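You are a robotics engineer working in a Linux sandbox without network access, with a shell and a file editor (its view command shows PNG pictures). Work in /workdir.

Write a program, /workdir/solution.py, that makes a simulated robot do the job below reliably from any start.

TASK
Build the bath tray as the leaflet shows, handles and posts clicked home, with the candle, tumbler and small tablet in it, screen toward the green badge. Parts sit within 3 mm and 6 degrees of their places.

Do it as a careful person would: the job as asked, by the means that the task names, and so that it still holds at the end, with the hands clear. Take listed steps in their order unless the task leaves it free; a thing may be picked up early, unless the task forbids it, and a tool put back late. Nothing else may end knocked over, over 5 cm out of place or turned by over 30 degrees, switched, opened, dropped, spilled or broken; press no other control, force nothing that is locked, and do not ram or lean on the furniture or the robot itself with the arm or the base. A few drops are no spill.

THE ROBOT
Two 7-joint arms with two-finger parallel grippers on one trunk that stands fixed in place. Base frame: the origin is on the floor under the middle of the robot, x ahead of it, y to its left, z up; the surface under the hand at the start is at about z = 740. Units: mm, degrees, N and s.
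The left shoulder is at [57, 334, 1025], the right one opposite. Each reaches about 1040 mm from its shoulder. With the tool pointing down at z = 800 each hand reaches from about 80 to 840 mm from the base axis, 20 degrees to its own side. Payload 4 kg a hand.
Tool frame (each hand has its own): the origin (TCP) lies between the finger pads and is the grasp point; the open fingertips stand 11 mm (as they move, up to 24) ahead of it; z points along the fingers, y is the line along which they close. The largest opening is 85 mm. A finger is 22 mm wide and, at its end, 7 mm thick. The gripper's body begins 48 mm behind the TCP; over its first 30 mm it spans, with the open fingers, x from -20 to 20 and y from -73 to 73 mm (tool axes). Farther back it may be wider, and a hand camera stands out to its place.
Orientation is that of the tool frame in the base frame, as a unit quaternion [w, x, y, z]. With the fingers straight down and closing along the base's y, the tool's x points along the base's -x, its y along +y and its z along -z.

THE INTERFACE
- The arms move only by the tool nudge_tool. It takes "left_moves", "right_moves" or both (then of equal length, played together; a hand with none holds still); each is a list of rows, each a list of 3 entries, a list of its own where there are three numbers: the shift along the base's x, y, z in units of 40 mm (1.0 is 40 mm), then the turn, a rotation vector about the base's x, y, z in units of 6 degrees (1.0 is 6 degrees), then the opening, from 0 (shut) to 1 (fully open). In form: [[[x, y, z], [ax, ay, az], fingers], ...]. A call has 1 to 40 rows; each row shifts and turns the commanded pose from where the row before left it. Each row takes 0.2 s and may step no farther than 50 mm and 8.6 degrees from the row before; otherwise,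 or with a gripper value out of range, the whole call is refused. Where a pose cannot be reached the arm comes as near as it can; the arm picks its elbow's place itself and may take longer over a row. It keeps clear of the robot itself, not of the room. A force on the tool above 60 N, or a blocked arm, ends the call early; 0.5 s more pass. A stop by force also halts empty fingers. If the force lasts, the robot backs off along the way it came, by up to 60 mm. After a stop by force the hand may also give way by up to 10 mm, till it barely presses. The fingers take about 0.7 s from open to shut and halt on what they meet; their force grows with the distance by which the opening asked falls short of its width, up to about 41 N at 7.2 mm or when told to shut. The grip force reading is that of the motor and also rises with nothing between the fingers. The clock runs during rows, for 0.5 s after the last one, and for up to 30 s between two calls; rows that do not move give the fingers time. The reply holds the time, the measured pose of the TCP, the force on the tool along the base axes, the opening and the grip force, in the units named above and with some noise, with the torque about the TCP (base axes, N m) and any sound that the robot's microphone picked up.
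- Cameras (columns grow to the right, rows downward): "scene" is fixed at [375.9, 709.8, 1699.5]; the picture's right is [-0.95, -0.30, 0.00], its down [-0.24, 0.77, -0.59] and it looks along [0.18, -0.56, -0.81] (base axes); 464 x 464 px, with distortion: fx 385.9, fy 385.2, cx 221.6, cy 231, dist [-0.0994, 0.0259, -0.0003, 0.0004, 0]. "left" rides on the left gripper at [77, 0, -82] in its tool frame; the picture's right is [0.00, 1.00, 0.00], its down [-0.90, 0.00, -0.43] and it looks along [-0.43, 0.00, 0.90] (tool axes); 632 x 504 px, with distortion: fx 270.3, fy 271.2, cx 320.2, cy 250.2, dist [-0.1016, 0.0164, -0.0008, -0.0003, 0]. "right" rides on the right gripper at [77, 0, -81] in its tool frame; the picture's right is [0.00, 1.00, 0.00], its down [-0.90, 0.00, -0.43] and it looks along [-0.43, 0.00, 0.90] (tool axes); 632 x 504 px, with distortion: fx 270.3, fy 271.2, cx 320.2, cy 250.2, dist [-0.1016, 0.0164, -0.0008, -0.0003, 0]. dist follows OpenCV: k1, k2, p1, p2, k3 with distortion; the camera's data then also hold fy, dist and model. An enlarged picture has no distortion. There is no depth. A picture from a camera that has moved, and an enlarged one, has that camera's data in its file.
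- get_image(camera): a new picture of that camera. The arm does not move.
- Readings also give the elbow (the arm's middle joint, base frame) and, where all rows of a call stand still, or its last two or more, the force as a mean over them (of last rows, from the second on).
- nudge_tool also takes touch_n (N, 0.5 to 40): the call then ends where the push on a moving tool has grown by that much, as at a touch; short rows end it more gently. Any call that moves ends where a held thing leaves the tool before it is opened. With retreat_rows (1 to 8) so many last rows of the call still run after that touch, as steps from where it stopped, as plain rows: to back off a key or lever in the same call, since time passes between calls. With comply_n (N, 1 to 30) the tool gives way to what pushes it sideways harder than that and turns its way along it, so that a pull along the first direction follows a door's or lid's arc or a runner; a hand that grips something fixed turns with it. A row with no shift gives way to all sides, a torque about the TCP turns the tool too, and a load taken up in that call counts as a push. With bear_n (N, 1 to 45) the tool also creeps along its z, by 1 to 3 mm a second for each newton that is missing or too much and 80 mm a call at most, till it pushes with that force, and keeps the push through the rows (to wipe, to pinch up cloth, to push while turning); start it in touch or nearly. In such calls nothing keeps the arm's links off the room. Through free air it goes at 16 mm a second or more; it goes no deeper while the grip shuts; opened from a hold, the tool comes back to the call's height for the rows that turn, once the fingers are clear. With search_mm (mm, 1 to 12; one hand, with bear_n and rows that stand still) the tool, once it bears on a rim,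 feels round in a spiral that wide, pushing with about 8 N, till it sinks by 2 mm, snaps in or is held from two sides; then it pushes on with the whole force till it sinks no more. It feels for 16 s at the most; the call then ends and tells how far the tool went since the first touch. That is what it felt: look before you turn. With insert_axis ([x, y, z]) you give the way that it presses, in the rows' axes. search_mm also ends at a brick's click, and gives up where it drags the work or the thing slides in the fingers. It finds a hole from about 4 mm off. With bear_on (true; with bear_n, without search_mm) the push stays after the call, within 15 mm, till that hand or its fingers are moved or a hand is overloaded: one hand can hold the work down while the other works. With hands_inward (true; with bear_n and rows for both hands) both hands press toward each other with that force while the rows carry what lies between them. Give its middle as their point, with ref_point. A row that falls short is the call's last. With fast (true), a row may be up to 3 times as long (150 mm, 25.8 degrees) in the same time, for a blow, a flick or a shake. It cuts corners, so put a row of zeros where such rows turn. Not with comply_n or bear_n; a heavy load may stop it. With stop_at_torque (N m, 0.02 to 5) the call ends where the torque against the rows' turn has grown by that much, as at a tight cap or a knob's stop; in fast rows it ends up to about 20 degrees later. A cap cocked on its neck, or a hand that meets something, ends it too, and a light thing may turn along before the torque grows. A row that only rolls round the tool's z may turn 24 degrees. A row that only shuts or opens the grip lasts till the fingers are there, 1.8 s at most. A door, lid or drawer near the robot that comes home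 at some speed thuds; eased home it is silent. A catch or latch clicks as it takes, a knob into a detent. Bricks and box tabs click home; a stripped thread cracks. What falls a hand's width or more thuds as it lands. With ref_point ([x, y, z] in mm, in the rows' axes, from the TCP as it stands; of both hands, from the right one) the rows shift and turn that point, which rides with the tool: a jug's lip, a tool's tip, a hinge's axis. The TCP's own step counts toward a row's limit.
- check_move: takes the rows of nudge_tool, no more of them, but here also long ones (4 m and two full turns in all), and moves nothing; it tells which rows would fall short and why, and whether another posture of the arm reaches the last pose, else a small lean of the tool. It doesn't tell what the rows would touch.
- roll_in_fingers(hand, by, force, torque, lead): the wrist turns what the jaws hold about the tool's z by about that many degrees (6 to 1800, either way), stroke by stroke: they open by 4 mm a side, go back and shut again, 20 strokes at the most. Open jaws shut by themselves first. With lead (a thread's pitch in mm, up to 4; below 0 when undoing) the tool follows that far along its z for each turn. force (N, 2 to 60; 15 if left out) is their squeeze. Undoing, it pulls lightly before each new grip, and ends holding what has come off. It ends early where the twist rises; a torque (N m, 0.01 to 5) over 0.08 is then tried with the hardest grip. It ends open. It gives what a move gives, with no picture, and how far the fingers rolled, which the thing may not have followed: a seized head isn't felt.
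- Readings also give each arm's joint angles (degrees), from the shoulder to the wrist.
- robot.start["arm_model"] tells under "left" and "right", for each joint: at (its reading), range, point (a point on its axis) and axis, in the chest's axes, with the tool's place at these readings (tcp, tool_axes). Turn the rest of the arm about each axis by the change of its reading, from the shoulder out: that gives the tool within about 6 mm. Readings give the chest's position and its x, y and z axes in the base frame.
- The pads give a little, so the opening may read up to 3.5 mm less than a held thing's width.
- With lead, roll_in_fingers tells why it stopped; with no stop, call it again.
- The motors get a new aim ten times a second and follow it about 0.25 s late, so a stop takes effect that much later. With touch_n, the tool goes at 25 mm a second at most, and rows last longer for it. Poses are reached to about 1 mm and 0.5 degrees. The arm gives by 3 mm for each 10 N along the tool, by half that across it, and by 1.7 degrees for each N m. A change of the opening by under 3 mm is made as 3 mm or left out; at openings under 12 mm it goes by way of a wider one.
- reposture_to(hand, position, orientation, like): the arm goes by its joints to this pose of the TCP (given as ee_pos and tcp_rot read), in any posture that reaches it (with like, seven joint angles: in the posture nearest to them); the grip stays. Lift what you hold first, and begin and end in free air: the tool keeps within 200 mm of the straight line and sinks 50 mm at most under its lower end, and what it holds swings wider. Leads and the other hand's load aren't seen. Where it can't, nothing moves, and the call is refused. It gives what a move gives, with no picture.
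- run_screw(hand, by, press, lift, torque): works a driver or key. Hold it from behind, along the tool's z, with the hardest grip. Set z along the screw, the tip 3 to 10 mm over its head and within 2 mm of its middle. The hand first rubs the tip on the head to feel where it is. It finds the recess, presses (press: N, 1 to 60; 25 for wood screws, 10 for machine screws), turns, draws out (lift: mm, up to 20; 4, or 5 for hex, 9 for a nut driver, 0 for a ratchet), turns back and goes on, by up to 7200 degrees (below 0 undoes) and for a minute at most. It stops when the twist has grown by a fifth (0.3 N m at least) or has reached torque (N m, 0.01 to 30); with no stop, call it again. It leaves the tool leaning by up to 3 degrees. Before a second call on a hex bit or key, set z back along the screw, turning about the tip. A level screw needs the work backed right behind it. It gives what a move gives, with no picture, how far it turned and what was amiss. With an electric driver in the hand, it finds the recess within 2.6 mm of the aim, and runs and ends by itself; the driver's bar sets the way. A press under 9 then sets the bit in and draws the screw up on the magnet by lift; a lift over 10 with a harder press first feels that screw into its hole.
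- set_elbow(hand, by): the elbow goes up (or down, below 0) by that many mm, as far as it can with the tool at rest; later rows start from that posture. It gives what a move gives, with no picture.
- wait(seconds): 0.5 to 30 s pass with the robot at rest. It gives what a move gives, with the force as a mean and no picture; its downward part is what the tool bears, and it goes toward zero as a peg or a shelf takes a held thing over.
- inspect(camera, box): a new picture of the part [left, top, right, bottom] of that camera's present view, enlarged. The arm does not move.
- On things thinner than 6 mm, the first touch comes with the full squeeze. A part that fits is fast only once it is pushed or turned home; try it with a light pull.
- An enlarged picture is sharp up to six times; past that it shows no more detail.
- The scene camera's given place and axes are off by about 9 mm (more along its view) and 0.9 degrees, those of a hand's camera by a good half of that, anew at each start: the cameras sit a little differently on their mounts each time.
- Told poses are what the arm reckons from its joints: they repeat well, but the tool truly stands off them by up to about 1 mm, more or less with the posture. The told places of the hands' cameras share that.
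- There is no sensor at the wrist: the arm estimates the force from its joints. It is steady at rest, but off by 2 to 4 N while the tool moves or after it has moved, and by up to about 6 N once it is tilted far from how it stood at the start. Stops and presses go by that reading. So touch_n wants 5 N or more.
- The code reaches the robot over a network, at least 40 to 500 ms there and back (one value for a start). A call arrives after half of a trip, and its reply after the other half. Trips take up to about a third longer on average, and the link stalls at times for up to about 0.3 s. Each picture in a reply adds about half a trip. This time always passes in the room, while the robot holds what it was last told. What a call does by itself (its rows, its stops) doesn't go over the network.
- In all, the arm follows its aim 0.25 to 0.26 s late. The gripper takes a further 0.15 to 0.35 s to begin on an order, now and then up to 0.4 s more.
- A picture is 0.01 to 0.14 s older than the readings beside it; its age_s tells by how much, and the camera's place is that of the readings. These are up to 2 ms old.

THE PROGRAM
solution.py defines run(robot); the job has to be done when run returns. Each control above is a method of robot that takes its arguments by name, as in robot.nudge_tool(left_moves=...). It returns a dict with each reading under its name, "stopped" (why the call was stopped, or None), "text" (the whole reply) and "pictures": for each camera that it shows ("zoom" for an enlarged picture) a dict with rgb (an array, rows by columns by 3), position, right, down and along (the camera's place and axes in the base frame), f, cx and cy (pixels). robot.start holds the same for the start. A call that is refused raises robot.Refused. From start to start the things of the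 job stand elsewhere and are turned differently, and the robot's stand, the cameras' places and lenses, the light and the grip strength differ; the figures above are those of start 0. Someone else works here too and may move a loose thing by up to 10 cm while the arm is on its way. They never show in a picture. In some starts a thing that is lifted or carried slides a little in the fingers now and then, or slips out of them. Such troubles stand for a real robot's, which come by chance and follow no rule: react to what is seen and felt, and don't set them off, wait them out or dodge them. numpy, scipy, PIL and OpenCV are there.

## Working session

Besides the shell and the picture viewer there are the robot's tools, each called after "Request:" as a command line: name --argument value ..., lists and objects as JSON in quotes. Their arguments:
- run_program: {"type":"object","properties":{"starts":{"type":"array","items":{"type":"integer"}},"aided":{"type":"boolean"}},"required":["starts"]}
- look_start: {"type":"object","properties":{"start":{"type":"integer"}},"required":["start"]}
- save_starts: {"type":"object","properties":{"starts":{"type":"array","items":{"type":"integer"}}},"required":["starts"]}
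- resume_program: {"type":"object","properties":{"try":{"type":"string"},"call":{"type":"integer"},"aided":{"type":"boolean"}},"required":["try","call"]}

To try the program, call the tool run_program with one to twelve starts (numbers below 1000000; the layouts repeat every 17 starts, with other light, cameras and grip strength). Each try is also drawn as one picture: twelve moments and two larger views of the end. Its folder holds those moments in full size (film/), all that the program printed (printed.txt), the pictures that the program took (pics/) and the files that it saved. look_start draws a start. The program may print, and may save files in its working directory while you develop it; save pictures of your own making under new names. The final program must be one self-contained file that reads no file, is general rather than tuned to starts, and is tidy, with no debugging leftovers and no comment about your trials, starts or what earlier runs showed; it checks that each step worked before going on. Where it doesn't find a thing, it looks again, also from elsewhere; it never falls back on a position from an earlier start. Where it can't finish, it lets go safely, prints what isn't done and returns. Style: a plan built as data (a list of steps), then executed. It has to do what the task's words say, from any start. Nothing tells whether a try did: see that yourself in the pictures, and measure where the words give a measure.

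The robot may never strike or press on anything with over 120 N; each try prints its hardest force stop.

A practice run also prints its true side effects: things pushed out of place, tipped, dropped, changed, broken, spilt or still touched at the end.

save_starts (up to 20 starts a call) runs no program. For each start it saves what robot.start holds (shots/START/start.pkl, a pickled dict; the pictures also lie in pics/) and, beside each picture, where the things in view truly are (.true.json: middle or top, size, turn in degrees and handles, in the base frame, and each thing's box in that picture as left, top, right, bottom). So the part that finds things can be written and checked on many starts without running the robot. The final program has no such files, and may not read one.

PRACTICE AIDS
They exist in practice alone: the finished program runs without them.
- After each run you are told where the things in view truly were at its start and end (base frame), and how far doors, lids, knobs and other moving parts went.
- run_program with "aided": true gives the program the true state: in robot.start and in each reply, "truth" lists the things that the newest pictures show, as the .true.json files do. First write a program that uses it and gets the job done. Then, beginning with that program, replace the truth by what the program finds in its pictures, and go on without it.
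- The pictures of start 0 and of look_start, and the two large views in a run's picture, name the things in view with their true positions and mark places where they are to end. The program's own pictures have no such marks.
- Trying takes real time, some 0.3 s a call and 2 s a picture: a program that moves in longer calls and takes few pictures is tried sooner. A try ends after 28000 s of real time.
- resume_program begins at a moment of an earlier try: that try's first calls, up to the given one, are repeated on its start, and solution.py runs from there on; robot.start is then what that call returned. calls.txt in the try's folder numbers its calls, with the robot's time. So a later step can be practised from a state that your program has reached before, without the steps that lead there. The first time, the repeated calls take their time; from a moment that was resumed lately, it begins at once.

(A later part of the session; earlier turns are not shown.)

```bash
cd /workdir; cat src/d_arm.py src/e_bench.py
```

```text
# ---------------------------------------------------------------- arms

UPPER_ARM, FOREARM = 421.0, 314.0
WRIST_BACK = 310.0     # from the TCP to the wrist's centre
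LANE = (-300, 640)     # how far an arm goes from the middle of the work toward its own side


class Chain:
    """An arm's kinematics; foresees the joint angles that the robot's own controller will pick."""

    def __init__(self, start, side):
        model = start["arm_model"][side]
        self.chest = pose(start["chest position"], np.array(start["chest axes"]).T)
        self.at = np.array(model["at"])
        self.points = np.array(model["point"])
        self.axes = unit(np.array(model["axis"]))
        self.tool = pose(model["tcp"], Rotation.from_matrix(np.array(model["tool_axes"]).T).as_matrix())
        self.low, self.high = np.array(model["range"]).T + np.array([[5, 5, 5, 12, 5, 4, 6], [-5, -5, -5, -2, -5, -4, -6]])
        self.shoulder = apply(self.chest, self.points[1])
        self.sign = 1 if side == "left" else -1
        self.midline = 0.0      # the y of the middle of the work

    def in_lane(self, points, spare=0.0):
        """Which points lie over the table, whose ends may stand by a wall, and clear of the other arm's waiting place."""
        aside = self.sign * (points[..., 1] - self.midline)
        return (aside > LANE[0] - spare) & (aside < LANE[1] + spare)

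    def forward(self, joints):
        """The tool's pose and the joints' points and axes."""
        rotation, shift = self.chest[:3, :3], self.chest[:3, 3]
        points, axes = [], []
        for point, axis, change in zip(self.points, self.axes, joints - self.at):
            points.append(rotation @ point + shift)
            axes.append(rotation @ axis)
            rotation = rotation @ turn(axis * change)
            shift = points[-1] - rotation @ point
        return pose(shift, rotation) @ self.tool, np.array(points), np.array(axes)

    def solve(self, joints, goal, rounds=6):
        """The nearest joint angles that put the tool at goal, limits aside; None if there are none."""
        for _ in range(rounds):
            tool, points, axes = self.forward(joints)
            error = np.r_[(goal - tool)[:3, 3] / 300, cv2.Rodrigues(goal[:3, :3] @ tool[:3, :3].T)[0].ravel()]
            if norm(error) < 0.003:
                return joints
            jacobian = np.vstack([np.cross(axes, tool[:3, 3] - points).T / 300, axes.T])
            change = np.degrees(jacobian.T @ np.linalg.solve(jacobian @ jacobian.T + 1e-4 * np.eye(6), error))
            joints = joints + change * min(1, 20 / np.abs(change).max())
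        return None

    def allows(self, joints):
        """Whether joint angles keep off the limits, with the wrist bent and the elbow up."""
        if joints is None or (joints < self.low).any() or (joints > self.high).any():
            return False
        elbow = self.elbow(joints)
        return joints[5] > 12 and elbow[2] > self.shoulder[2] + 60 and self.in_lane(elbow, 50)

    def elbow(self, joints):
        return self.forward(joints)[1][3]

    def follow(self, joints, path):
        """The joint angles at the end of a path of tool poses; None if a limit is met on the way."""
        for goal in path:
            joints = self.solve(joints, goal)
            if not self.allows(joints):
                return None
        return joints

    def within_reach(self, tool, spare=0.0):
        """The pose itself, or shifted level toward or away from the shoulder till the arm can take it."""
        wrist = tool[:3, 3] - WRIST_BACK * tool[:3, 2] - self.shoulder
        level = np.sqrt(max(np.clip(norm(wrist), 262 + spare, 725 - spare) ** 2 - wrist[2] ** 2, 0))
        return shifted(tool, unit(wrist * (1, 1, 0)) * (level - norm(wrist[:2])))

    def posture(self, goal):
        """Joint angles for a tool pose with the elbow high; None if the pose is out of reach."""
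        wrist = goal[:3, 3] - WRIST_BACK * goal[:3, 2] - self.shoulder
        if not 255 < norm(wrist) < 730:
            return None
        joints = np.array([-self.sign * heading(wrist), 35, 0, 85, 0, 60, 0.0])
        tool = self.forward(joints)[0]
        roll = heading(goal[:3, 1]) - heading(tool[:3, 1])
        joints[6] = (180 - self.sign * roll) % 360 - 180
        for between in glide(self.forward(joints)[0], goal, step=80, turn_step=20):
            joints = self.solve(joints, between, 10)
            if joints is None:
                return None
        joints = (joints + 180) % 360 - 180
        return joints if self.allows(joints) else None


class Trouble(Exception):
    """A step did not go as planned."""


class Arm:
    """One arm with its gripper and hand camera."""

    def __init__(self, robot, side):
        self.robot, self.side = robot, side
        self.chain = Chain(robot.start, side)
        self.sign = self.chain.sign
        self.opening = 85.0
        self.snaps = 0                    # how often something was heard to click home
        self.note(robot.start)
        self.aim = self.tool
        self.camera = Camera(robot.start["pictures"][side], self.tool)
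        self.load = self.hold = None      # the thing in the fingers, and its pose in the tool frame
        self.origin = None                # that thing as it was when this hand picked it up

    def note(self, reply):
        w, x, y, z = reply[self.side + "_tcp_rot"]
        self.tool = pose(reply[self.side + "_ee_pos"], Rotation.from_quat([x, y, z, w]).as_matrix())
        self.joints = np.array(reply[self.side + "_joint angles"])
        self.force = np.array(reply[self.side + "_force"])
        self.width = reply[self.side + "_width"]
        self.listen(reply)

    @property
    def hand(self):
        return self.tool, hand_solids(self.width) + WRIST

    def listen(self, reply):
        self.snaps += any("heard" in line and ("snap" in line or "click" in line) for line in reply["text"].splitlines())

    def play(self, path, opening=None, rest=0, **options):
        """Runs through tool poses, a row each. Returns why the robot stopped early, or None."""
        if opening is not None:
            self.opening = float(np.clip(opening, 0, 85))
        path = list(path) or [self.aim]
        path += path[-1:] * rest
        for first in range(0, len(path), 40):
            rows, stations = [], [self.aim] + path[first:first + 40]
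            for goal in stations[1:]:
                rows.append([((goal - self.aim)[:3, 3] / 40).tolist(), (turn_between(self.aim, goal) / 6).tolist(),
                             self.opening / 85])
                self.aim = goal
            reply = self.robot.nudge_tool(**{self.side + "_moves": rows}, **options)
            self.note(reply)
            stop = reply["stopped"] or ("out of reach" if "out of reach" in reply["text"] else None)
            if stop:      # the commanded pose is then the measured one, or the nearest on the path
                line = np.array([t for a, b in zip(stations, stations[1:]) for t in [a] + glide(a, b, step=0.5, turn_step=0.25)])
                nearest = line[(np.square(line - self.tool) * (1e4, 1e4, 1e4, 1)).sum((1, 2)).argmin()]
                self.aim = self.tool if "the measured one" in reply["text"] else nearest
                return stop
        return None

    def look(self, points=None):
        """A new view; enlarged about the points, if some are given."""
        if points is not None:
            local = apply(inverse(self.tool @ self.camera.mount), points)
            local = local[local[:, 2] > 0.5 * norm(local)]
            if len(local):
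                pixels = cv2.projectPoints(local, np.zeros(3), np.zeros(3), self.camera.matrix, self.camera.distortion)[0][:, 0]
                size = np.array(self.camera.size)
                half = size / 2 * np.clip(((np.ptp(pixels, axis=0) + 40) / size).max(), 0.2, 1)
                centre = np.clip((pixels.min(0) + pixels.max(0)) / 2, half, size - half)
                window = np.r_[centre - half, centre + half].round().astype(int).tolist()
                return View(*self.snapshot(window))
        return View(*self.snapshot())

    def snapshot(self, window=None):
        reply = self.robot.inspect(camera=self.side, box=window) if window else self.robot.get_image(camera=self.side)
        self.listen(reply)
        return reply["pictures"]["zoom" if window else self.side], self.camera, self.width, self.tool

    def raise_elbow(self):
        """Makes up for the elbow's sinking over many moves."""
        joints = self.chain.posture(self.aim)
        sunk = 0 if joints is None else (self.chain.elbow(joints) - self.chain.elbow(self.joints))[2]
        if sunk > 35:
            self.note(self.robot.set_elbow(hand=self.side, by=round(sunk - 10)))

    def reposture(self, goal):
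        joints = self.chain.posture(goal)
        if joints is None:
            raise Trouble("the arm has no posture for that pose")
        x, y, z, w = Rotation.from_matrix(goal[:3, :3]).as_quat()
        self.note(self.robot.reposture_to(hand=self.side, position=goal[:3, 3].tolist(), orientation=[w, x, y, z],
                                          like=joints.tolist()))
        self.aim = goal


def tool_down(x, y, z, camera_heading):
    """A tool pose with the fingers down and the camera on the side of the given heading."""
    return pose((x, y, z), turn(Z * camera_heading) @ turn(X * 180))




# ---------------------------------------------------------------- the bench

UPRIGHT, ON_ITS_SIDE, UPSIDE_DOWN = (turn(X * a) for a in (0, 90, 180))
LEANING = (20, 20, 2, 2, 2, 10)
STAND_LEAN = 16.0
FACING = range(-160, -19, 3)
BEFORE_THE_ROBOT = ((240, 990), (-780, 840))
WORKTOP = ((-290, 460), (-680, 680))      # from the frame's middle


@dataclass
class Item:
    """An entry of the parts list, with the ways in which it may rest."""
    shape: Shape
    count: int = 1
    rests: tuple = (UPRIGHT,)
    level: float = TABLE
    freedom: tuple = FLAT
    yaws: range = None


KIT = [Item(TABLET, rests=(turn(-X * STAND_LEAN),), level=TABLE + 8, freedom=LEANING, yaws=FACING),
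       Item(TUMBLER), Item(HOLDER), Item(PEG_SLAT, 2), Item(PLAIN_SLAT, 3), Item(SOCKET_SLAT, 2), Item(LEDGE), Item(BAR),
       Item(BLOCK), Item(POST, 2), Item(DISH), Item(CANDLE), Item(HANDLE, 2, rests=(UPRIGHT, ON_ITS_SIDE))]
LEAFLET_ITEM = Item(LEAFLET, rests=(turn(-X * 35),), level=TABLE + 3, freedom=LEANING, yaws=FACING)


def spun(thing, by):
    """A thing's pose after a turn about the vertical through its middle."""
    return nudged(thing.pose, pose(thing.middle), np.r_[0, 0, 0, Z * by])


def marked(views, thing):
    if thing.shape.mark is None or thing.pose[2, 2] < 0.7:
        return True
    spot, dark = thing.shape.mark
    depth = darkness(views, thing, np.array(spot))
    return depth is None or (depth > 0.35) == dark


class Bench:
    """What is known of the things on the table."""

    def __init__(self, frame):
        self.frame = frame
        self.things = [frame]
        self.area = frame.middle[:2, None] + WORKTOP
        self.outline = cv2.convexHull(frame.points[:, :2].astype(np.float32))     # the table reaches at least this far

    def riders(self, thing):
        return [t for t in self.things if t.carrier is thing]

    def loose(self, shape):
        return [t for t in self.things if t.shape is shape and not t.fitted]

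    def without(self, *left_out):
        return [t for t in self.things if t not in left_out]

    def like(self, shape):
        """The things that show a shape's colour."""
        return [t for t in self.things if t.shape.colour == shape.colour or t.shape in (LEAFLET, TABLET)]

    def move(self, thing, to):
        for rider in self.riders(thing):
            self.move(rider, to @ inverse(thing.pose) @ rider.pose)
        thing.pose = to

    def forget(self, thing):
        self.things = self.without(thing, *self.riders(thing))

    def missing(self, item):
        return item.count - sum(t.shape is item.shape for t in self.things)

    def gone(self, views):
        """The things that the views should show well, but do not."""
        gone = []
        for thing in self.things:
            near = [v for v in views if norm(v.eye[:3, 3] - thing.middle) < 380 and v.shows(thing.points).mean() > 0.6]
            if near and thing.shape not in (FRAME, STAND, LEAFLET) and not (thing.shape is POST and thing.carrier):
                result = fit(near, thing, self.things, (3, 1.5), (2, 2, 1, 0.5, 0.5, 1))
                if result.count > 0.3 * len(thing.shape.edges) and result.support < 0.3:
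                    gone += [thing] * int(standout(near, thing, self.like(thing.shape)) < 0.3)
        return gone

    def possible(self, views, thing):
        """Whether a thing bears the right mark and has room where it is thought to be."""
        points = thing.points
        return (marked(views, thing) and points[:, 2].min() > TABLE - max(5, thing.shape.radius / 15)
                and bodies_of(self.things).distance(points).min() > -5)

    def find(self, views, item, area):
        """Adds the things of an item that are still missing, as far as the views show them."""
        shape = item.shape
        missing = self.missing(item)
        if missing <= 0:
            return
        found = []
        for rest in item.rests:
            for guess in propose(views, shape, shape.resting(rest, item.level), self.things, area, missing + 6, item.yaws):
                two_ways = item.yaws is None and (shape.fold == 1 or rest is ON_ITS_SIDE)
                for by in (0, 180)[:1 + two_ways]:
                    result = fit(views, Thing(shape, spun(Thing(shape, guess), by)), self.things,
                                 (14, 3, 1.5) if item.freedom is FLAT else (30, 14, 6, 3, 1.5), item.freedom)
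                    if shape.colour == "black" and 0.25 < result.support < 0.6:      # it may have settled on the shadow
                        result = max([result] + [fit(views, Thing(shape, shifted(result.pose, off)), self.things, (4, 3, 1.5))
                                                 for off in circle(8) * 9], key=lambda other: other.support)
                    thing = Thing(shape, result.pose)
                    if self.possible(views, thing):
                        found.append((result.support * standout(views, thing, self.things), thing))
        for likeness, thing in sorted(found, key=lambda entry: -entry[0]):
            if missing and likeness > LEAST_LIKENESS.get(shape.colour, 0.4) and all(
                    norm(thing.middle - t.middle) > 20 and bodies_of([t]).distance(thing.middle[None]) > 3
                    for t in self.things if t.shape is shape):
                self.add(views, thing)
                missing -= 1

    def settled(self, thing):
        """The pose in which a thing would come to rest on what is under it."""
        points, levels = thing.points, np.arange(TABLE, TABLE + 75, 3)
        columns = (points * (1, 1, 0))[:, None] + Z * levels[:, None]
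        solid = bodies_of(self.things).distance(columns.reshape(-1, 3), 1).reshape(len(points), -1) < 0
        ground = np.where(solid, levels + 1.5, TABLE).max(1)
        arms = points - thing.middle
        rise, *slope = linprog(X, -np.column_stack([np.ones(len(arms)), arms[:, 1], -arms[:, 0]]), points[:, 2] - ground,
                               bounds=[(None, None), (-0.5, 0.5), (-0.5, 0.5)]).x
        return nudged(thing.pose, pose(thing.middle), np.r_[Z * rise, np.degrees(slope), 0])

    def tumbled(self, views, shape, area, hunches):
        """What may be things of a shape that lie any way up, on the table or on other things; the likeliest first."""
        found = []
        for hunch in hunches:
            result = fit(views, hunch, self.things, (3, 1.5), (2, 2, 1, 0.5, 0.5, 1))
            if result.support > 0.45:
                found.append((result.support + 0.05, replace(hunch, pose=result.pose)))
        for rest in (UPRIGHT, ON_ITS_SIDE, UPSIDE_DOWN):
            guesses = [Thing(shape, t) for rise in (0, 20, 40)
                       for t in propose(views, shape, shape.resting(rest, TABLE + rise), self.like(shape), area, 3, atop=True)]
            for guess, by in product(guesses, (0, 180)[:1 + (shape.fold == 1 or rest is ON_ITS_SIDE)]):
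                thing = Thing(shape, self.settled(Thing(shape, spun(guess, by))))
                result = fit(views, thing, self.things, (20, 10, 5, 3, 1.5), (20, 20, 8, 10, 10, 15))
                thing.pose, support = result.pose, result.support * result.count / (result.count + 30)
                if support > 0.45 and self.possible(views, thing) and standout(views, thing, self.like(shape)) > 0.1:
                    found.append((support, thing))
        found = [thing for _, thing in sorted(found, key=lambda entry: -entry[0])]
        return [t for k, t in enumerate(found) if all(norm(t.middle - other.middle) > 25 for other in found[:k])]

    def way_up(self, views, thing):
        """A thing's pose, or that turned over or end for end if more of its edges show so."""
        def evidence(flip):
            flipped = Thing(thing.shape, flip)
            result = fit(views, flipped, self.things, (2.5, 1.5, 1.2), np.ones(6))
            return result.count * (result.support - 0.5) + 3 * flip[2, 2] + 100 * self.possible(views, flipped)

        return max(thing.shape.flips(thing.pose), key=evidence)

    def add(self, views, thing):
        self.things.append(thing)
        if thing.shape is not LEAFLET:
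            self.outline = cv2.convexHull(np.vstack([self.outline[:, 0], thing.middle[:2]]).astype(np.float32))
        if thing.shape is TABLET:
            self.things = [t for t in self.things if t.shape is not STAND]
            self.things.append(Thing(STAND, planar(*thing.pose[:2, 3], TABLE, heading(thing.pose[:3, 0]))))
        if thing.shape is BLOCK:
            posts = [fit(views, Thing(POST, thing.pose @ pose((x, 0, 7))), self.things, (2.5, 1.5), (1, 1) + (0.01,) * 4)
                     for x in (-30, 30)]
            for post in sorted(posts, key=lambda p: -p.support)[:2 - sum(t.shape is POST for t in self.things)]:
                if post.support > 0.25:
                    self.things.append(Thing(POST, post.pose, thing))

    def fit_tray(self, views, reaches, freedom):
        deck = [t for t in self.riders(self.frame) if t.shape.colour in ("wood", "walnut")]
        result = fit(views, self.frame, self.things, reaches, freedom, riders=deck)
        return result if result.support > 0.4 and result.count > 40 else None

    def measure_tray(self, views):
        """Brings the tray's pose up to date. Returns whether the views showed it well enough."""
        self.move(self.frame, planar(*self.frame.pose[:3, 3], heading(self.frame.pose[:3, 0])))
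        for reaches in ((5, 2.5, 1.2), (24, 16, 10, 5, 2.5, 1.2)):
            result = self.fit_tray(views, reaches, (10, 10, 1, 0.01, 0.01, 3))
            if result:
                self.move(self.frame, result.pose)
                return True
        return False

    def find_tray(self, views):
        """Looks for the tray all about where it was. Returns whether it is found."""
        was, found = self.frame.pose, []
        area, yaws = was[:2, 3:] + (-420, 420), heading(was[:3, 0]) + np.arange(-45, 45, 1.5)
        for guess in [was] + propose(views, FRAME, FRAME.resting(UPRIGHT), [], area, 5, yaws):
            self.move(self.frame, guess)
            found.append(self.fit_tray(views, (16, 10, 5, 2.5, 1.2), (10, 10, 1, 0.01, 0.01, 3)))
        best = max(filter(None, found), key=lambda result: result.support, default=None)
        self.move(self.frame, best.pose if best else was)
        return best is not None

    def anchor(self, view):
        """Shifts a distant view's eye till it shows the tray where that is known to be. Returns whether it does."""
        result = self.fit_tray([view], (6, 2.5, 1.2), (3, 3, 3, 0.01, 0.01, 0.01))
        if result:
            view.tool = shifted(view.tool, (self.frame.pose - result.pose)[:3, 3])
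        return result is not None


LEAST_LIKENESS = {"screen": 0.15, "black": 0.29, "white": 0.2, "brass": 0.25, "steel": 0.1}
```

```bash
cd /workdir; cat src/f_grips.py src/g_plan.py
```

```text
# ---------------------------------------------------------------- choosing grips and ways


@dataclass
class Site:
    """Where a shape can be gripped."""
    point: tuple
    width: float
    across: np.ndarray = None      # the line along which the fingers close; any line across z if None
    bites: tuple = (5, 3, 1, -1)   # how far the fingertips may pass the point
    cost: float = 0.0
    tips: tuple = (0,)             # by how much the grip may tip the thing about its x
    squeeze: float = 8.0

    @cached_property
    def grips(self):
        """Tool poses in the shape's frame, at the deepest bite."""
        lines, step = (circle(24), 15) if self.across is None else ((self.across, -self.across), 7.5)
        ways = [(line, turn(line * a) @ (X if line[2] else -Z)) for line in lines for a in np.arange(0, 360, step)]
        return np.array([pose(self.point + way * (self.bites[0] - fingertip(self.width)),
                              np.column_stack([np.cross(line, way), line, way])) for line, way in ways])


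def along_a_strip(height, width, **more):
    return [Site((x, 0, height / 2), width, Y, cost=abs(x) / 25, **more) for x in (0, -20, 20, -40, 40, -60, 60)]


SLAT_SITES = along_a_strip(14, 44, tips=(0, -6, 6))
SITES = {
    PLAIN_SLAT: SLAT_SITES,
    PEG_SLAT: SLAT_SITES,
    SOCKET_SLAT: SLAT_SITES + [Site((25, 0, 21), 26, cost=1.5)],
    LEDGE: along_a_strip(20, 26, tips=(0, -7, 7), bites=(8, 6, 4, 2, 0)),
    BAR: along_a_strip(14, 20, tips=(0, -7, 7)),
    HANDLE: [Site((x, 0, 27), 22, Y, (12, 8), cost=abs(x) / 15) for x in (0, -15, 15)]
            + [Site((x, 0, 16.5), 33, Z, (8, 5, 2)) for x in (-42, 42)]
            + [Site((x, 0, 20), 22, Y, (10, 6), cost=3) for x in (-42, 42)],
    POST: [Site((0, 0, 66), 14, None, (12, 8, 4, 0)), Site((0, 0, 47), 14, None, (8, 4, 0), cost=1)],
    DISH: [Site((0, 0, 14), 48, None, (9, 6, 3))],
    HOLDER: [Site((0, 0, 15), 59, None, (9, 6, 3))],
    CANDLE: [Site((0, 0, 32), 38, None, (11, 8, 5), squeeze=5)],
    TUMBLER: [Site((0, 0, 72), 55, None, (12, 8), squeeze=5)],
    TABLET: [Site((x, 0, 122), 7, Y, (13, 9), cost=abs(x) / 20, tips=(8, 16, 22), squeeze=6) for x in (0, -25, 25)],
}
GAPS = (10, 6.5, 4, 2.5)     # between an open finger and the thing
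LONGEST_FALL = 4.0           # where the fingers reach below a thing that is set down
MEETING = np.array([520, 0, TABLE + 10])     # about where one hand passes a thing to the other
STANDOFF = 100.0             # from how far the second hand then comes in straight


@lru_cache(maxsize=None)
def hand_points(width):
    """Points all over the hand and the wrist, and the room that each wants around it."""
    points = []
    for solid in hand_solids(width) + WRIST:
        spacing = 5 if solid.pose[2, 3] > -20 else 12
        if solid.round:
            points += [np.linspace(*solid.corners().reshape(2, -1, 3), int(solid.half[2] / 8)).reshape(-1, 3)]
        else:
            points += [solid.edges(spacing)[:, 0], solid.corners()]
    points = np.vstack(points)
    return points, 1.5 + 6.5 * ramp(-points[:, 2], 10, 90)


def hand_fits(tool, width, obstacles, spare=0.0):
    points, room = hand_points(round(width))
    points = apply(tool, points)
    return (points[:, 2] - TABLE > room).all() and (obstacles.distance(points, 12 + spare) > room + spare).all()


def widest_gap(tool, width, obstacles, gaps=GAPS):
    """How far the fingers can stand off a thing of that width as the hand comes or goes; None if it does not fit."""
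    if hand_fits(tool, width, obstacles):
        for gap in gaps:
            if all(hand_fits(tool @ pose(-Z * back), min(width + 2 * gap, 85), obstacles, min(gap - 2.5, 2) * (back > 0))
                   for back in (0, 6, 20, 45)):
                return gap
    return None


def strain(chain, tools):
    """How awkward tool poses are for an arm; infinite for those that it cannot take."""
    fingers = tools[..., :3, 2]
    wrist = tools[..., :3, 3] - WRIST_BACK * fingers - chain.shoulder
    reach, outward = norm(wrist), unit(wrist * (1, 1, 0))
    dip = np.arccos(np.clip((reach ** 2 + FOREARM ** 2 - UPPER_ARM ** 2) / (2 * reach * FOREARM), -1, 1))
    dip = (dip - np.arcsin(wrist[..., 2] / reach))[..., None]
    forearm, under_forearm = outward * np.cos(dip) - Z * np.sin(dip), -outward * np.sin(dip) - Z * np.cos(dip)
    camera = (tools[..., :3, 0] + fingers * (tools[..., 2, 0] / (1.001 - fingers[..., 2]))[..., None]) * (1, 1, 0)
    tilt, bend, twist = angle(fingers, -Z), angle(fingers, forearm), angle(camera, outward)
    cost = (tilt / 30 + (tilt / 45) ** 2 + 1.5 * ramp(reach, 680, 725) + 2 * ramp(reach, 330, 260)
            + 2 * ramp(bend, 45, 20) + twist / 500 + 2 * ramp(twist, 138, 175))
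    possible = (tilt < 72) & (reach > 262) & (reach < 722) & (bend > 20) & (angle(fingers, under_forearm) < 100)
    return np.where(possible & chain.in_lane(wrist + chain.shoulder) & chain.in_lane(tools[..., :3, 3]), cost, np.inf)


def easiest(choices, width, things, spare=0.0):
    """Of choices (cost, arm, tool pose), the arm and pose that are easiest to take and leave the hand room."""
    obstacles = bodies_of(things)
    costs = [cost + strain(arm.chain, tool) + norm((tool - arm.aim)[:3, 3]) / 500 + norm(turn_between(arm.aim, tool)) / 300
             for cost, arm, tool in choices]
    for k in np.argsort(costs)[:np.isfinite(costs).sum()]:
        if hand_fits(choices[k][2], width, obstacles, spare):
            return choices[k][1:]
    raise Trouble("no hand can get there")


@dataclass
class Move:
    """A way to take a thing to a pose."""
    arm: Arm
    thing: Thing
    site: Site
    tip: np.ndarray      # how the grip tips the thing, in its own frame
    grip: np.ndarray     # the tool in the frame of the gripped thing
    gap: float
    goal: np.ndarray
    cost: float

    def grasp(self):
        """The tool's pose as it comes to the thing, and once it has tipped it."""
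        end = self.thing.pose @ self.tip @ self.grip
        lead = self.thing.pose[:3, :3] @ (self.site.point - apply(self.tip, self.site.point))
        return shifted(end, lead * (1, 1, 0)), end


def alike(shape, place):
    """The poses in which a shape looks as it does at a place."""
    return np.array([place @ planar(0, 0, 0, a) for a in np.arange(0, 360, 360 / (shape.fold or 24))])


def moves(arms, thing, goal, others, fall=0.0, leeway=np.zeros(3), shunned=()):
    """The ways to grip a thing and set it at the goal, or at most fall above it, the easiest first.

    The arm has to be able to go on from the goal by leeway. Grips like those of the shunned moves cost more.
    """
    obstacles, own = bodies_of(others), thing.shape.bodies
    goals = [goal] if goal is thing.pose else alike(thing.shape, goal)
    choices = []
    for arm, site in product(arms, SITES[thing.shape]):
        ends = np.array(goals)[:, None] @ site.grips
        at_goal = np.maximum(strain(arm.chain, ends), strain(arm.chain, pose(leeway) @ ends))
        tried = sum(2 * (norm((site.grips - m.grip)[:, :3, 3]) < 10) * (site.grips[:, :3, 0] @ m.grip[:3, 0] > 0.9)
                    for m in shunned)
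        for by in site.tips:
            hinge = pose(-Y * np.sign(by) * site.width / 2)
            tip = hinge @ pose(rotation=turn(X * by)) @ inverse(hinge)
            tipping = 0 if thing.shape is TABLET else abs(by) * site.width / 100
            cost = at_goal + strain(arm.chain, thing.pose @ tip @ site.grips) + site.cost + tipping + tried
            if not by or (thing.pose[2, 2] > 0.8 and goal is not thing.pose):
                choices += [(cost[i, j], arm, site, tip, site.grips[j], goals[i]) for i, j in np.argwhere(np.isfinite(cost))]
    known = {}

    def checked(test, tool, *more):
        key = (test, tool.round(2).tobytes(), *more[:1])
        if key not in known:
            known[key] = test(tool, *more)
        return known[key]

    def spares_it(grip, width):
        return own.distance(apply(grip, hand_points(round(width + 4))[0]), 5).min() > 1.2

    def lacks(tool, width):
        points, room = hand_points(round(width))
        return max(0.0, (TABLE + room + 0.1 - apply(tool, points)[:, 2]).max())

    for cost, arm, site, tip, deepest, end in sorted(choices, key=lambda choice: choice[0]):
        for bite in site.bites:
            grip = deepest @ pose(Z * (bite - site.bites[0]))
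            lift = checked(lacks, end @ grip, site.width)
            move = Move(arm, thing, site, tip, grip, 0, shifted(end, Z * lift), cost + lift / 4)
            entry, grasp = move.grasp()
            if lift > fall or checked(lacks, grasp, site.width) or not checked(spares_it, grip, site.width):
                continue
            move.gap = checked(widest_gap, entry, site.width, obstacles)
            if move.gap and checked(widest_gap, move.goal @ grip, site.width, obstacles):
                if all(checked(arm.chain.posture, t) is not None for t in (entry, move.goal @ grip)):
                    yield move
                break


def best_move(*args, **more):
    return next(moves(*args, **more), None)


def free_spots(bench, thing, near):
    """Places on the table with room for a thing, those on its way to a point first."""
    spots = np.array([(x, y, TABLE + 10) for x, y in product(*(np.arange(*span, 30.0) for span in bench.area))
                      if cv2.pointPolygonTest(bench.outline, (x, y), True) > 0.7 * thing.shape.radius])
    room = bodies_of(bench.without(thing)).distance(spots, 150) - np.ptp(thing.shape.corners[:, 0]) / 2
    cost = norm(spots - near) + 0.5 * norm(spots - thing.middle) - 2 * room.clip(0, 60)
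    chosen = []
    for spot in spots[room > 15][np.argsort(cost[room > 15])]:
        if all(norm(spot - other) > 70 for other in chosen):
            chosen.append(spot)
    return chosen


def hands_clear(first, second):
    """Whether either of two hands can come and go, open, while the other holds the thing."""
    for still, moving in ((first, second), (second, first)):
        hand = Bodies([(still.grip, hand_solids(still.site.width) + WRIST)])
        points = hand_points(round(min(moving.site.width + 2 * GAPS[1], 85)))[0]
        if any(hand.distance(apply(moving.grip, points - Z * back), 12).min() < 9 for back in (0, 15, 35)):
            return False
    return True


def best_handover(arms, bench, thing, goal, shunned=()):
    """Two moves: one hand holds a thing out, turned, and the other takes it on to the goal."""
    others, placed = bench.without(thing), Thing(thing.shape, goal)
    obstacles, pairs = bodies_of(others), []
    for giver, taker in (arms, arms[::-1]):
        for first, second in product(islice(moves([giver], thing, thing.pose, others, shunned=shunned), 80),
                                     islice(moves([taker], placed, goal, others), 80)):
            spread = angle(first.grip[:3, 2], second.grip[:3, 2])
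            if 50 < spread < 140:
                pairs.append((first.cost / 2 + second.cost + (spread / 64) ** 2, first, second))
    spots = [spot for spot in free_spots(bench, thing, MEETING) if abs(spot[1]) < 180] + [MEETING]

    def at_ease(halt, *both):
        if not all(hand_fits(halt @ m.grip, min(m.site.width + 20, 85), obstacles, 20) for m in both):
            return False
        postures = (m.arm.chain.posture(halt @ m.grip) for m in both)
        return all(joints is not None and abs(joints[6]) < 155 for joints in postures)

    found = []
    for cost, first, second in sorted(pairs, key=lambda pair: pair[0]):
        if not hands_clear(first, second):
            continue
        a, b = first.grip[:3, 2], second.grip[:3, 2]
        up, left = -unit(a + b), unit(b - a) * first.arm.sign
        rest = thing.shape.resting(np.array([np.cross(left, up), left, up]))
        halts = np.array([planar(*spot[:2], height, yaw) @ rest
                          for spot, height, yaw in product(spots, range(50, 200, 25), range(-45, 46, 15))])
        costs = sum(strain(m.arm.chain, halts @ m.grip @ pose(-Z * back)) for m in (first, second) for back in (0, STANDOFF))
        costs = costs / 2 + halts[:, 2, 3] / 50
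        for k in np.argsort(costs)[:min(np.isfinite(costs).sum(), 30)]:
            if obstacles.distance(apply(halts[k], thing.shape.points)).min() > 25 and at_ease(halts[k], first, second):
                found.append((cost + costs[k], [replace(first, goal=halts[k]), replace(second, thing=thing, gap=GAPS[1])]))
                break
        if len(found) > 30:
            break
    return min(found, key=lambda entry: entry[0])[1] if found else None


def nearest_rest(thing):
    """The rotation that lays a thing level on the side that is now lowest."""
    up = np.eye(3)[np.abs(thing.pose[2, :3]).argmax()]
    return Rotation.align_vectors([Z], [up * np.sign(up @ thing.pose[2, :3])])[0].as_matrix()


def best_relay(arms, bench, thing, goal, shunned=()):
    """A move that sets a thing on the table: upright where a new grip takes it to the goal, or else as it lies,
    where the other hand gets at it, or else just into the open."""
    others, spots = bench.without(thing), free_spots(bench, thing, MEETING)[:12]
    ways_on = ((UPRIGHT, lambda arm, placed: best_move(arms, placed, goal, others)),
               (nearest_rest(thing), lambda arm, placed: best_move(set(arms) - {arm}, placed, placed.pose, others)),
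               (nearest_rest(thing), lambda arm, placed: best_move([arm], placed, placed.pose, others)))
    for rest, way_on in ways_on:
        found = []
        for rank, spot in enumerate(spots):
            for yaw in range(0, 360, 45) if rest is not UPRIGHT or thing.shape.fold else [0]:
                halt = planar(*spot[:2], 0, yaw) @ thing.shape.resting(rest)
                first = best_move(arms, thing, halt, others, fall=LONGEST_FALL, shunned=shunned)
                second = first and way_on(first.arm, Thing(thing.shape, halt))
                if second:
                    found.append((first.cost + second.cost + rank / 4, [first]))
            if len(found) > 6 or (rank > 3 and not found):
                break
        if found:
            return min(found, key=lambda entry: entry[0])[1]
    return None


def best_push(arms, bench, thing):
    """An arm and two tool poses between which its shut fingers slide a thing nearer, or into the open."""
    everything, others, points = bodies_of(bench.things), bodies_of(bench.without(thing)), thing.points
    ways = [side * unit(axis * (1, 1, 0)) for axis in thing.pose[:3, :3].T if abs(axis[2]) < 0.5 for side in (-1, 1)]
    choices = []
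    for way, length in product(ways, (30, 50, 75)):
        room = [others.distance(points + way * length * share + Z * 2, 25).min() for share in (0.25, 0.5, 0.75, 1)]
        margin = [cv2.pointPolygonTest(bench.outline, (thing.middle + way * by)[:2], True) for by in (0, length)]
        if min(room) < 0 or margin[1] < min(margin[0], 0):
            continue
        behind = np.r_[(thing.middle + way * ((points - thing.middle) @ way).min())[:2], points[:, 2].min()]
        for arm, camera, tilt, off in product(arms, range(0, 360, 90), (0, 15, 25, 35, 45), (12, 18, 26, 34)):
            lean = turn(np.cross(unit((behind - arm.chain.shoulder) * (1, 1, 0)), Z) * tilt)
            tips = pose(behind - way * off + Z * (4 + tilt / 7), lean)
            start = tips @ tool_down(0, 0, fingertip(0), heading(way) + camera)
            end = shifted(start, way * (length + 8))
            cost = (strain(arm.chain, start) + strain(arm.chain, end) + norm(thing.middle + way * length - MEETING) / 15
                    - room[-1] / 3 - min(off - tilt / 2.5, 18) / 6)
            choices.append((cost, arm, start, end))
    for cost, arm, start, end in sorted(choices, key=lambda choice: choice[0]):
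        if np.isfinite(cost) and hand_fits(start, 0, everything) and hand_fits(end, 0, others):
            return arm, start, end
    raise Trouble("no grip suits it as it lies")


def way_to(arm, goal, things):
    """Tool poses that lead up, across and down to the goal, as low as is safe; None if the joints do not allow it.

    A long way keeps above all places to which someone may have moved a tall thing.
    """
    placed = [(t.pose, t.shape.solids) for t in things]
    obstacles = Bodies(placed)
    points = hand_points(round(max(arm.opening, arm.width)))[0][::2]
    if arm.load:
        points = np.vstack([points, apply(arm.hold, arm.load.shape.points)])

    def room(tool):
        placed = apply(tool, points)
        return min(obstacles.distance(placed, 30).min(), placed[:, 2].min() - TABLE)

    start = arm.aim
    ends = min(room(start), room(goal))
    if norm((goal - start)[:3, 3]) < 50 and norm(turn_between(start, goal)) < 25:
        path = glide(start, goal, step=20)
        if all(room(t) > min(ends - 1, 10) for t in path) and arm.chain.follow(arm.joints, path) is not None:
            return path
    obstacles = Bodies(placed + [(pose(t.middle * (1, 1, 0)), [rod(240, TABLE, t.points[:, 2].max() - 14)])
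                                 for t in things if t.shape in (TUMBLER, POST, CANDLE) and not t.fitted])
    for laps, level in product((0, -1, 1), np.arange(min(start[2, 3], goal[2, 3]), 1130, 20)):
        up, over = (arm.chain.within_reach(shifted(t, Z * max(0, level - t[2, 3]))) for t in (start, goal))
        across = [arm.chain.within_reach(t) for t in glide(up, over, laps, step=34)]
        if all(room(t) > 24 for t in [up] + across):
            path = glide(start, up) + across + glide(over, goal)
            if arm.chain.follow(arm.joints, path) is not None:
                return path
    return None


# ---------------------------------------------------------------- the plan


@dataclass(eq=False)
class Step:
    """A part and its place on the tray: x runs away from the badge and y along the frame, to the left of it."""
    shape: Shape
    place: np.ndarray
    sink: float              # how far it goes down over its pegs or into its seat
    clicks: bool = False
    lean: float = 0.0        # how far it leans back at the end
    play: float = 2.5        # how far it may be seen to sit off its place

    @property
    def final(self):
        return self.place @ pose(rotation=turn(-X * self.lean))

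    def met_by(self, actual, tray):
        """Whether a part's pose is that of its place."""
        wanted = tray @ self.final
        off = apply(actual, self.shape.middle) - apply(wanted, self.shape.middle)
        if self.shape.fold:
            askew = min(norm(turn_between(actual, t)) for t in alike(self.shape, wanted))
        else:
            askew = angle(actual[:3, 2], wanted[:3, 2])
        return norm(off[:2]) < self.play and abs(off[2] - self.clicks) < 3 and askew < 5 + self.clicks

    def __str__(self):
        y = self.place[1, 3]
        return f"{self.shape.name} ({'middle' if y == 0 else 'left' if y > 0 else 'right'})"


CUP_FLOOR = DECK + 13
PLAN = (
    [Step(SOCKET_SLAT, planar(0, k * PITCH, RAIL_TOP), 11) for k in (1, -1)]
    + [Step(PLAIN_SLAT, planar(0, k * PITCH, RAIL_TOP), 11) for k in (-2, 0, 2)]
    + [Step(PEG_SLAT, planar(0, k * PITCH, RAIL_TOP), 11) for k in (3, -3)]
    + [Step(HANDLE, planar(0, y, RAIL_TOP), 11, clicks=True) for y in (-262, 262)]
    + [Step(POST, planar(25, k * PITCH, DECK + 1), 15, clicks=True) for k in (1, -1)]
    + [Step(LEDGE, planar(-25, 0, DECK, 90), 9),
       Step(BAR, planar(25, 0, DECK + 85, 90), 10),
       Step(HOLDER, planar(0, -3 * PITCH, DECK), 9),
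       Step(DISH, planar(0, 3 * PITCH, DECK), 9),
       Step(CANDLE, planar(0, 3 * PITCH, CUP_FLOOR), 13),
       Step(TUMBLER, planar(0, -3 * PITCH, CUP_FLOOR), 14),
       Step(TABLET, planar(-26, 0, DECK + 13, -90), 7, lean=24, play=2.0)])
```

```bash
cd /workdir; sed -n 1,290p src/h_build.py
```

```text
# ---------------------------------------------------------------- doing it

HIGH = 1040.0
SURVEY = ((540, 500, 90), (600, 500, 0), (540, 500, -90), (540, 150, -90), (600, 150, 0), (540, 150, 90))
IN_FINGERS = (2.5, 1, 7, 1.5, 4, 1.5)     # how far a held thing may slide and turn: y from pad to pad, z downward
LOOSELY = (6, 6, 6, 4, 4, 4)
ATTEMPTS = 8
HARDEST_PRESS = 47.0


class Builder:
    """Carries out the steps of the plan with whichever arm suits, while the other watches from the side."""

    def __init__(self, robot):
        self.arms = [Arm(robot, side) for side in ("left", "right")]
        self.troubles = (Trouble, robot.Refused)
        self.bench = None
        self.lost = []         # things that are no longer where they were last seen
        self.clicked = []      # steps whose part was heard to click home

    def other(self, arm):
        return self.arms[arm is self.arms[0]]

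    def part_at(self, step):
        """The thing that sits at a step's place, if any."""
        for thing in self.bench.things if self.bench else []:
            if thing.shape is step.shape and step.met_by(thing.pose, self.bench.frame.pose):
                thing.carrier = self.bench.frame
                return thing
        return None

    def undone(self):
        return [step for step in PLAN if not self.part_at(step) or (step.clicks and step not in self.clicked)]

    # moving

    def park(self, arm):
        aside = pose((480, arm.chain.midline + arm.sign * 470, HIGH), turn(X * (180 - arm.sign * 30)))
        if norm((arm.aim - aside)[:3, 3]) > 30 or norm(turn_between(arm.aim, aside)) > 10:
            self.travel(arm, aside, alone=False)
            arm.raise_elbow()

    def travel(self, arm, goal, opening=None, alone=True):
        """Takes a hand through free air to a pose."""
        if alone:
            self.park(self.other(arm))
        things = self.bench.without(*(a.load for a in self.arms)) if self.bench else []
        path = way_to(arm, goal, things)
        if path is None:
            up, over = (arm.chain.within_reach(shifted(t, Z * max(0, HIGH + 40 - t[2, 3]))) for t in (arm.aim, goal))
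            self.go(arm, glide(arm.aim, up))
            arm.reposture(over)
            path = way_to(arm, goal, things)
        if path is None:
            raise Trouble("the arm finds no way there")
        if self.go(arm, path, opening, rest=1):
            raise Trouble("the arm was stopped on its way")
        for _ in range(2):
            if norm((arm.tool - goal)[:3, 3]) < 2.5 and norm(turn_between(arm.tool, goal)) < 1.2:
                return
            self.go(arm, [], rest=2)
        arm.aim = arm.tool

    def go(self, arm, path, opening=None, **options):
        """Plays a path and makes sure that the load is still in the fingers. Returns why the arm stopped early."""
        stop = arm.play(path, opening, **options)
        if arm.load:
            thing = arm.load
            thing.pose = arm.tool @ arm.hold
            if arm.width < arm.opening + 1.0:
                arm.load = None
                self.lose(thing)
                raise Trouble("it slipped out of the fingers")
        return stop

    def ease_down(self, arm, goal):
        """Lowers the load to a pose in short steps, each of which makes up for what the last one missed."""
        lead, twist = np.zeros((2, 3))
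        wanted = arm.aim @ arm.hold
        for height in (4, 2, 1, 0.5, 0):
            miss, askew = (wanted - arm.tool @ arm.hold)[:3, 3] * (1, 1, 0), turn_between(arm.tool @ arm.hold, wanted)
            if height < 2 and norm(miss) < 0.5 and norm(askew) < 0.5:
                return
            lead += (1 if height == 4 else 0.8) * miss.clip(-3, 3)
            twist += 0.5 * askew.clip(-1, 1) * (norm(askew) > 0.35)
            wanted = shifted(goal, Z * height)
            self.go(arm, glide(arm.aim, nudged(wanted, pose(wanted[:3, 3]), np.r_[lead, twist]) @ inverse(arm.hold), step=10))

    # finding things

    def survey(self):
        """Looks over the table, measures where the cameras sit on the hands, and finds the frame and the parts."""
        pictures = []
        for arm in self.arms:
            arm.reposture(tool_down(540, arm.sign * 500, HIGH, arm.sign * 90))
        for arm in self.arms:
            for x, y, camera in SURVEY:
                self.travel(arm, arm.chain.within_reach(tool_down(x, arm.sign * y, HIGH, arm.sign * camera)), 85, alone=False)
                pictures.append(arm.snapshot())
            self.travel(arm, tool_down(540, arm.sign * 500, HIGH, arm.sign * 90), alone=False)
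        views = [View(*picture) for picture in pictures]
        frames = [Thing(FRAME, t) for t in propose(views, FRAME, FRAME.resting(UPRIGHT), [], BEFORE_THE_ROBOT, 1)]
        if not frames:
            raise Trouble("the frame is not to be seen")
        slats = propose(views, PLAIN_SLAT, PLAIN_SLAT.resting(UPRIGHT), frames, BEFORE_THE_ROBOT, 5)
        for arm in self.arms:
            calibrate(arm.camera, [v for v in views if v.camera is arm.camera], frames + [Thing(PLAIN_SLAT, t) for t in slats])
        views = [View(*picture) for picture in pictures]
        bench = Bench(frames[0])
        if not bench.measure_tray(views):
            raise Trouble("the frame is not to be seen")
        bench.find(views, LEAFLET_ITEM, ((bench.frame.middle[0] + 200, 1150), bench.area[1]))
        self.bench = bench
        for arm in self.arms:
            arm.chain.midline = bench.frame.middle[1]
        self.take_stock(views, bench.area)
        self.face_badge()

    def face_badge(self):
        """Turns the frame's model so that its x points away from the green badge."""
        frame = self.bench.frame
        for by in (0, 180) if frame.pose[0, 0] > 0 else (180, 180):
            frame.pose = spun(frame, by)
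            side = apply(frame.pose, list(product([-86], range(-12, 13, 3), range(10, 19, 2))))
            arm = self.look_from(apply(frame.pose, (-190, 0, 290)), side.mean(0))
            view = arm.look(side)
            if view.sample(view.colour("green"), view.project(side)[0]).mean() > 0.25:
                return
        raise Trouble("the badge is not to be seen")

    def look_from(self, eye, target, arms=None):
        """Takes a hand's camera about to a point, with a target in its view. Returns the arm."""
        choices = []
        for arm, camera, rise in product(arms or self.arms, range(0, 360, 15), (0, 40, 80)):
            tool = tool_down(0, 0, 0, camera)
            wanted = shifted(tool, eye - (tool @ arm.camera.mount)[:3, 3])
            tool = arm.chain.within_reach(shifted(wanted, Z * rise), spare=15)
            seen = apply(inverse(tool), target) - arm.camera.mount[:3, 3]
            aside = abs(np.degrees(np.arctan2(-seen[0], seen[2])) - 12) / 12 + abs(np.degrees(np.arctan2(seen[1], seen[2]))) / 40
            choices.append((norm((tool - wanted)[:3, 3]) / 25 + aside, arm, tool))
        arm, tool = easiest(choices, 85, self.bench.things, 25)
        self.travel(arm, tool, 85)
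        return arm

    def look_around(self, centre, points=None):
        """Views of a spot from three sides; enlarged about the points, if some are given."""
        arm = min(self.arms, key=lambda a: norm(a.chain.shoulder - centre) + norm(a.aim[:3, 3] - centre) / 4)
        centre = np.r_[centre[:2], TABLE]
        return [self.look_from(centre + side * 100 + Z * 290, centre, [arm]).look(points) for side in circle(3)]

    def side_view(self, arm, thing):
        """What the waiting arm sees of a thing over the tray, as a list of one view or none."""
        around = thing.middle + circle(8) * 70
        view = self.other(arm).look(np.vstack([thing.points, around * (1, 1, 0) + Z * (TABLE + DECK)])).without(arm.hand)
        return [view] if self.bench.anchor(view) else []

    def lose(self, *things):
        for thing in things:
            self.lost.append(thing)
            self.bench.forget(thing)

    def take_stock(self, views, area):
        """Checks the known things against the views, and looks in them for missing ones that rest as usual."""
        self.bench.measure_tray(views)
        self.lose(*self.bench.gone(views))
        for item in KIT:
            if item.shape is not POST:
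                self.bench.find(views, item, area)

    def examine(self, thing):
        """Takes a closer look at what may be a missing part: whether it is one, and which way up it lies."""
        views = self.look_around(thing.middle, thing.points)
        result = refit(views, thing, self.bench.things, LOOSELY)
        if result.support > 0.5:
            thing.pose = self.bench.way_up(views, replace(thing, pose=result.pose))
            self.bench.things.append(thing)

    def search(self, shape, *last_seen):
        """Looks for the missing things of a shape: about where they were last seen, then all over the table."""
        bench, item = self.bench, next(item for item in KIT if item.shape is shape)
        spots = [np.array([x, bench.frame.middle[1] + y, TABLE]) for y in (450, 150, -150, -450) for x in (400, 700)]
        for thing in last_seen:
            spots = sorted(spots + [thing.middle], key=lambda spot: norm(spot - thing.middle))
        for spot in spots:
            if bench.missing(item) <= 0:
                return
            views, known = self.look_around(spot), bench.things[:]
            area = np.clip(spot[:2, None] + (-240, 240), bench.area[:, :1], bench.area[:, 1:])
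            self.take_stock(views, area)
            usual = [t for t in bench.without(*known) if t.shape is shape and not t.carrier]
            if shape in SITES and bench.missing(item) + len(usual):
                bench.things = bench.without(*usual)
                for thing in bench.tumbled(views, shape, area, [*usual, *last_seen])[:3]:
                    if bench.missing(item):
                        self.examine(thing)

    def review(self):
        """Looks the whole tray over: where it stands, and whether all that was fitted is still on it."""
        views = [view for y in (170, -170) for view in self.look_around(apply(self.bench.frame.pose, Y * y))]
        if not self.bench.find_tray(views):
            raise Trouble("the tray is not to be seen")
        self.lose(*self.bench.gone(views))

    def confirm(self, arm, thing):
        """Looks whether a thing and those around it still are where they were seen, and brings its pose up to date."""
        views, bench = [arm.look()], self.bench
        for seen in [thing.carrier, thing] if thing.carrier else [thing]:
            if seen.carrier:
                views.append(arm.look(seen.points))
            result = refit(views, seen, bench.things, (3, 3, 0.5, 0.5, 0.5, 3) if seen.carrier else (10, 10, 1, 0.5, 0.5, 6))
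            if result.support < 0.4 or not marked(views, Thing(seen.shape, result.pose)):
                self.lose(seen)
                break
            shift = (apply(result.pose, seen.shape.middle) - seen.middle) * (1, 1, 0)
            bench.move(seen, shifted(spun(seen, turn_between(seen.pose, result.pose)[2]), shift))
        self.lose(*(t for t in bench.gone(views[:1]) if not t.fitted))
        if self.lost:
            raise Trouble("things are no longer where they were")

    def measure_load(self, arm, views):
        """Finds how the load lies in the fingers. Returns False if the views should show it but do not."""
        thing = arm.load
        pivot = arm.tool @ pose(Z * 12, turn(Y * heading(-arm.tool[2, [2, 0]])))
        freedom = (0.2,) + IN_FINGERS[1:] if thing.shape is TABLET else IN_FINGERS     # both cameras see it end on
        result = refit(views, thing, self.bench.things, freedom, pivot)
        if result.support > 0.3 and result.count > 25:
            thing.pose, arm.hold = result.pose, inverse(arm.tool) @ result.pose
        return result.support > 0.3 or result.count <= 25

    # handling

    def parts_for(self, step):
        """The loose parts that would do for a step: first those that lie on the tray, then that from its side."""
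        def on_tray(part):
            return (np.abs(apply(tray, part.points)[:, :2]) < FRAME.corners.max(0)[:2]).all(1).any()

        def side(part):      # one that has to be turned up changes hands
            return apply(tray, part.middle)[1] * (1 if part.pose[2, 2] > 0.7 else -1)

        if not self.bench.loose(step.shape):
            self.search(step.shape)
        tray = inverse(self.bench.frame.pose)
        parts = sorted(self.bench.loose(step.shape), key=side)
        if not parts:
            raise Trouble("it is not to be seen")
        rank = sum(s.shape is step.shape and s.place[1, 3] < step.place[1, 3] for s in self.undone())
        parts.insert(0, parts.pop(min(rank, len(parts) - 1)))
        return sorted(parts, key=on_tray, reverse=True)

    def choose(self, step, parts, shunned):
        """The next moves for a step, if there are any, and whether they end at the step's place."""
        bench = self.bench
        goal, top = bench.frame.pose @ step.place, 2 * step.shape.middle
        leeway = apply(bench.frame.pose @ step.final, top) - apply(goal, top)
        for part in parts:
            move = best_move(self.arms, part, goal, bench.without(part), leeway=leeway, shunned=shunned)
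            legs = [move] if move else best_handover(self.arms, bench, part, goal, shunned)
            if legs:
                return legs, True
            legs = best_relay(self.arms, bench, part, goal, shunned)
            if legs:
                return legs, False
        return [], False

    def push(self, thing):
        """Slides a thing that cannot be gripped where it lies."""
        arm, start, end = best_push(self.arms, self.bench, thing)
        self.travel(arm, arm.chain.within_reach(shifted(start, Z * 50)), 0)
        self.confirm(arm, thing)
        if not self.go(arm, glide(arm.aim, start, step=5), touch_n=10):
            self.go(arm, glide(start, end, step=5), touch_n=12)
        self.go(arm, glide(arm.aim, arm.chain.within_reach(shifted(arm.aim, Z * 50 + 0.1 * (start - end)[:3, 3])), step=12))
        self.bench.move(thing, shifted(thing.pose, (end - start)[:3, 3]))
        self.lose(thing)

    def grip(self, move):
        """Comes in straight and shuts the fingers on a thing. Returns what went wrong, or None."""
        arm, thing, site = move.arm, move.thing, move.site
        entry, grasp = move.grasp()
        self.go(arm, glide(arm.aim, arm.chain.within_reach(entry @ pose(-Z * 36))))
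        if self.go(arm, glide(arm.aim, entry, step=5), touch_n=10):
            self.go(arm, glide(arm.aim, arm.aim @ pose(-Z * 40)))
            return "the fingers met something on their way to it"
        if norm((grasp - entry)[:3, 3]) > 5:
            self.go(arm, glide(entry, grasp, step=5), site.width + 10)
        self.go(arm, [grasp], site.width - site.squeeze, rest=4)
        if not max(site.width - 4.5, arm.opening + 1.0) < arm.width < site.width + 2.5:
            self.let_go(arm, site.width + 2 * move.gap)
            return "the fingers did not close on it"
        arm.load, arm.hold, thing.carrier = thing, inverse(arm.tool) @ thing.pose @ move.tip, None
```

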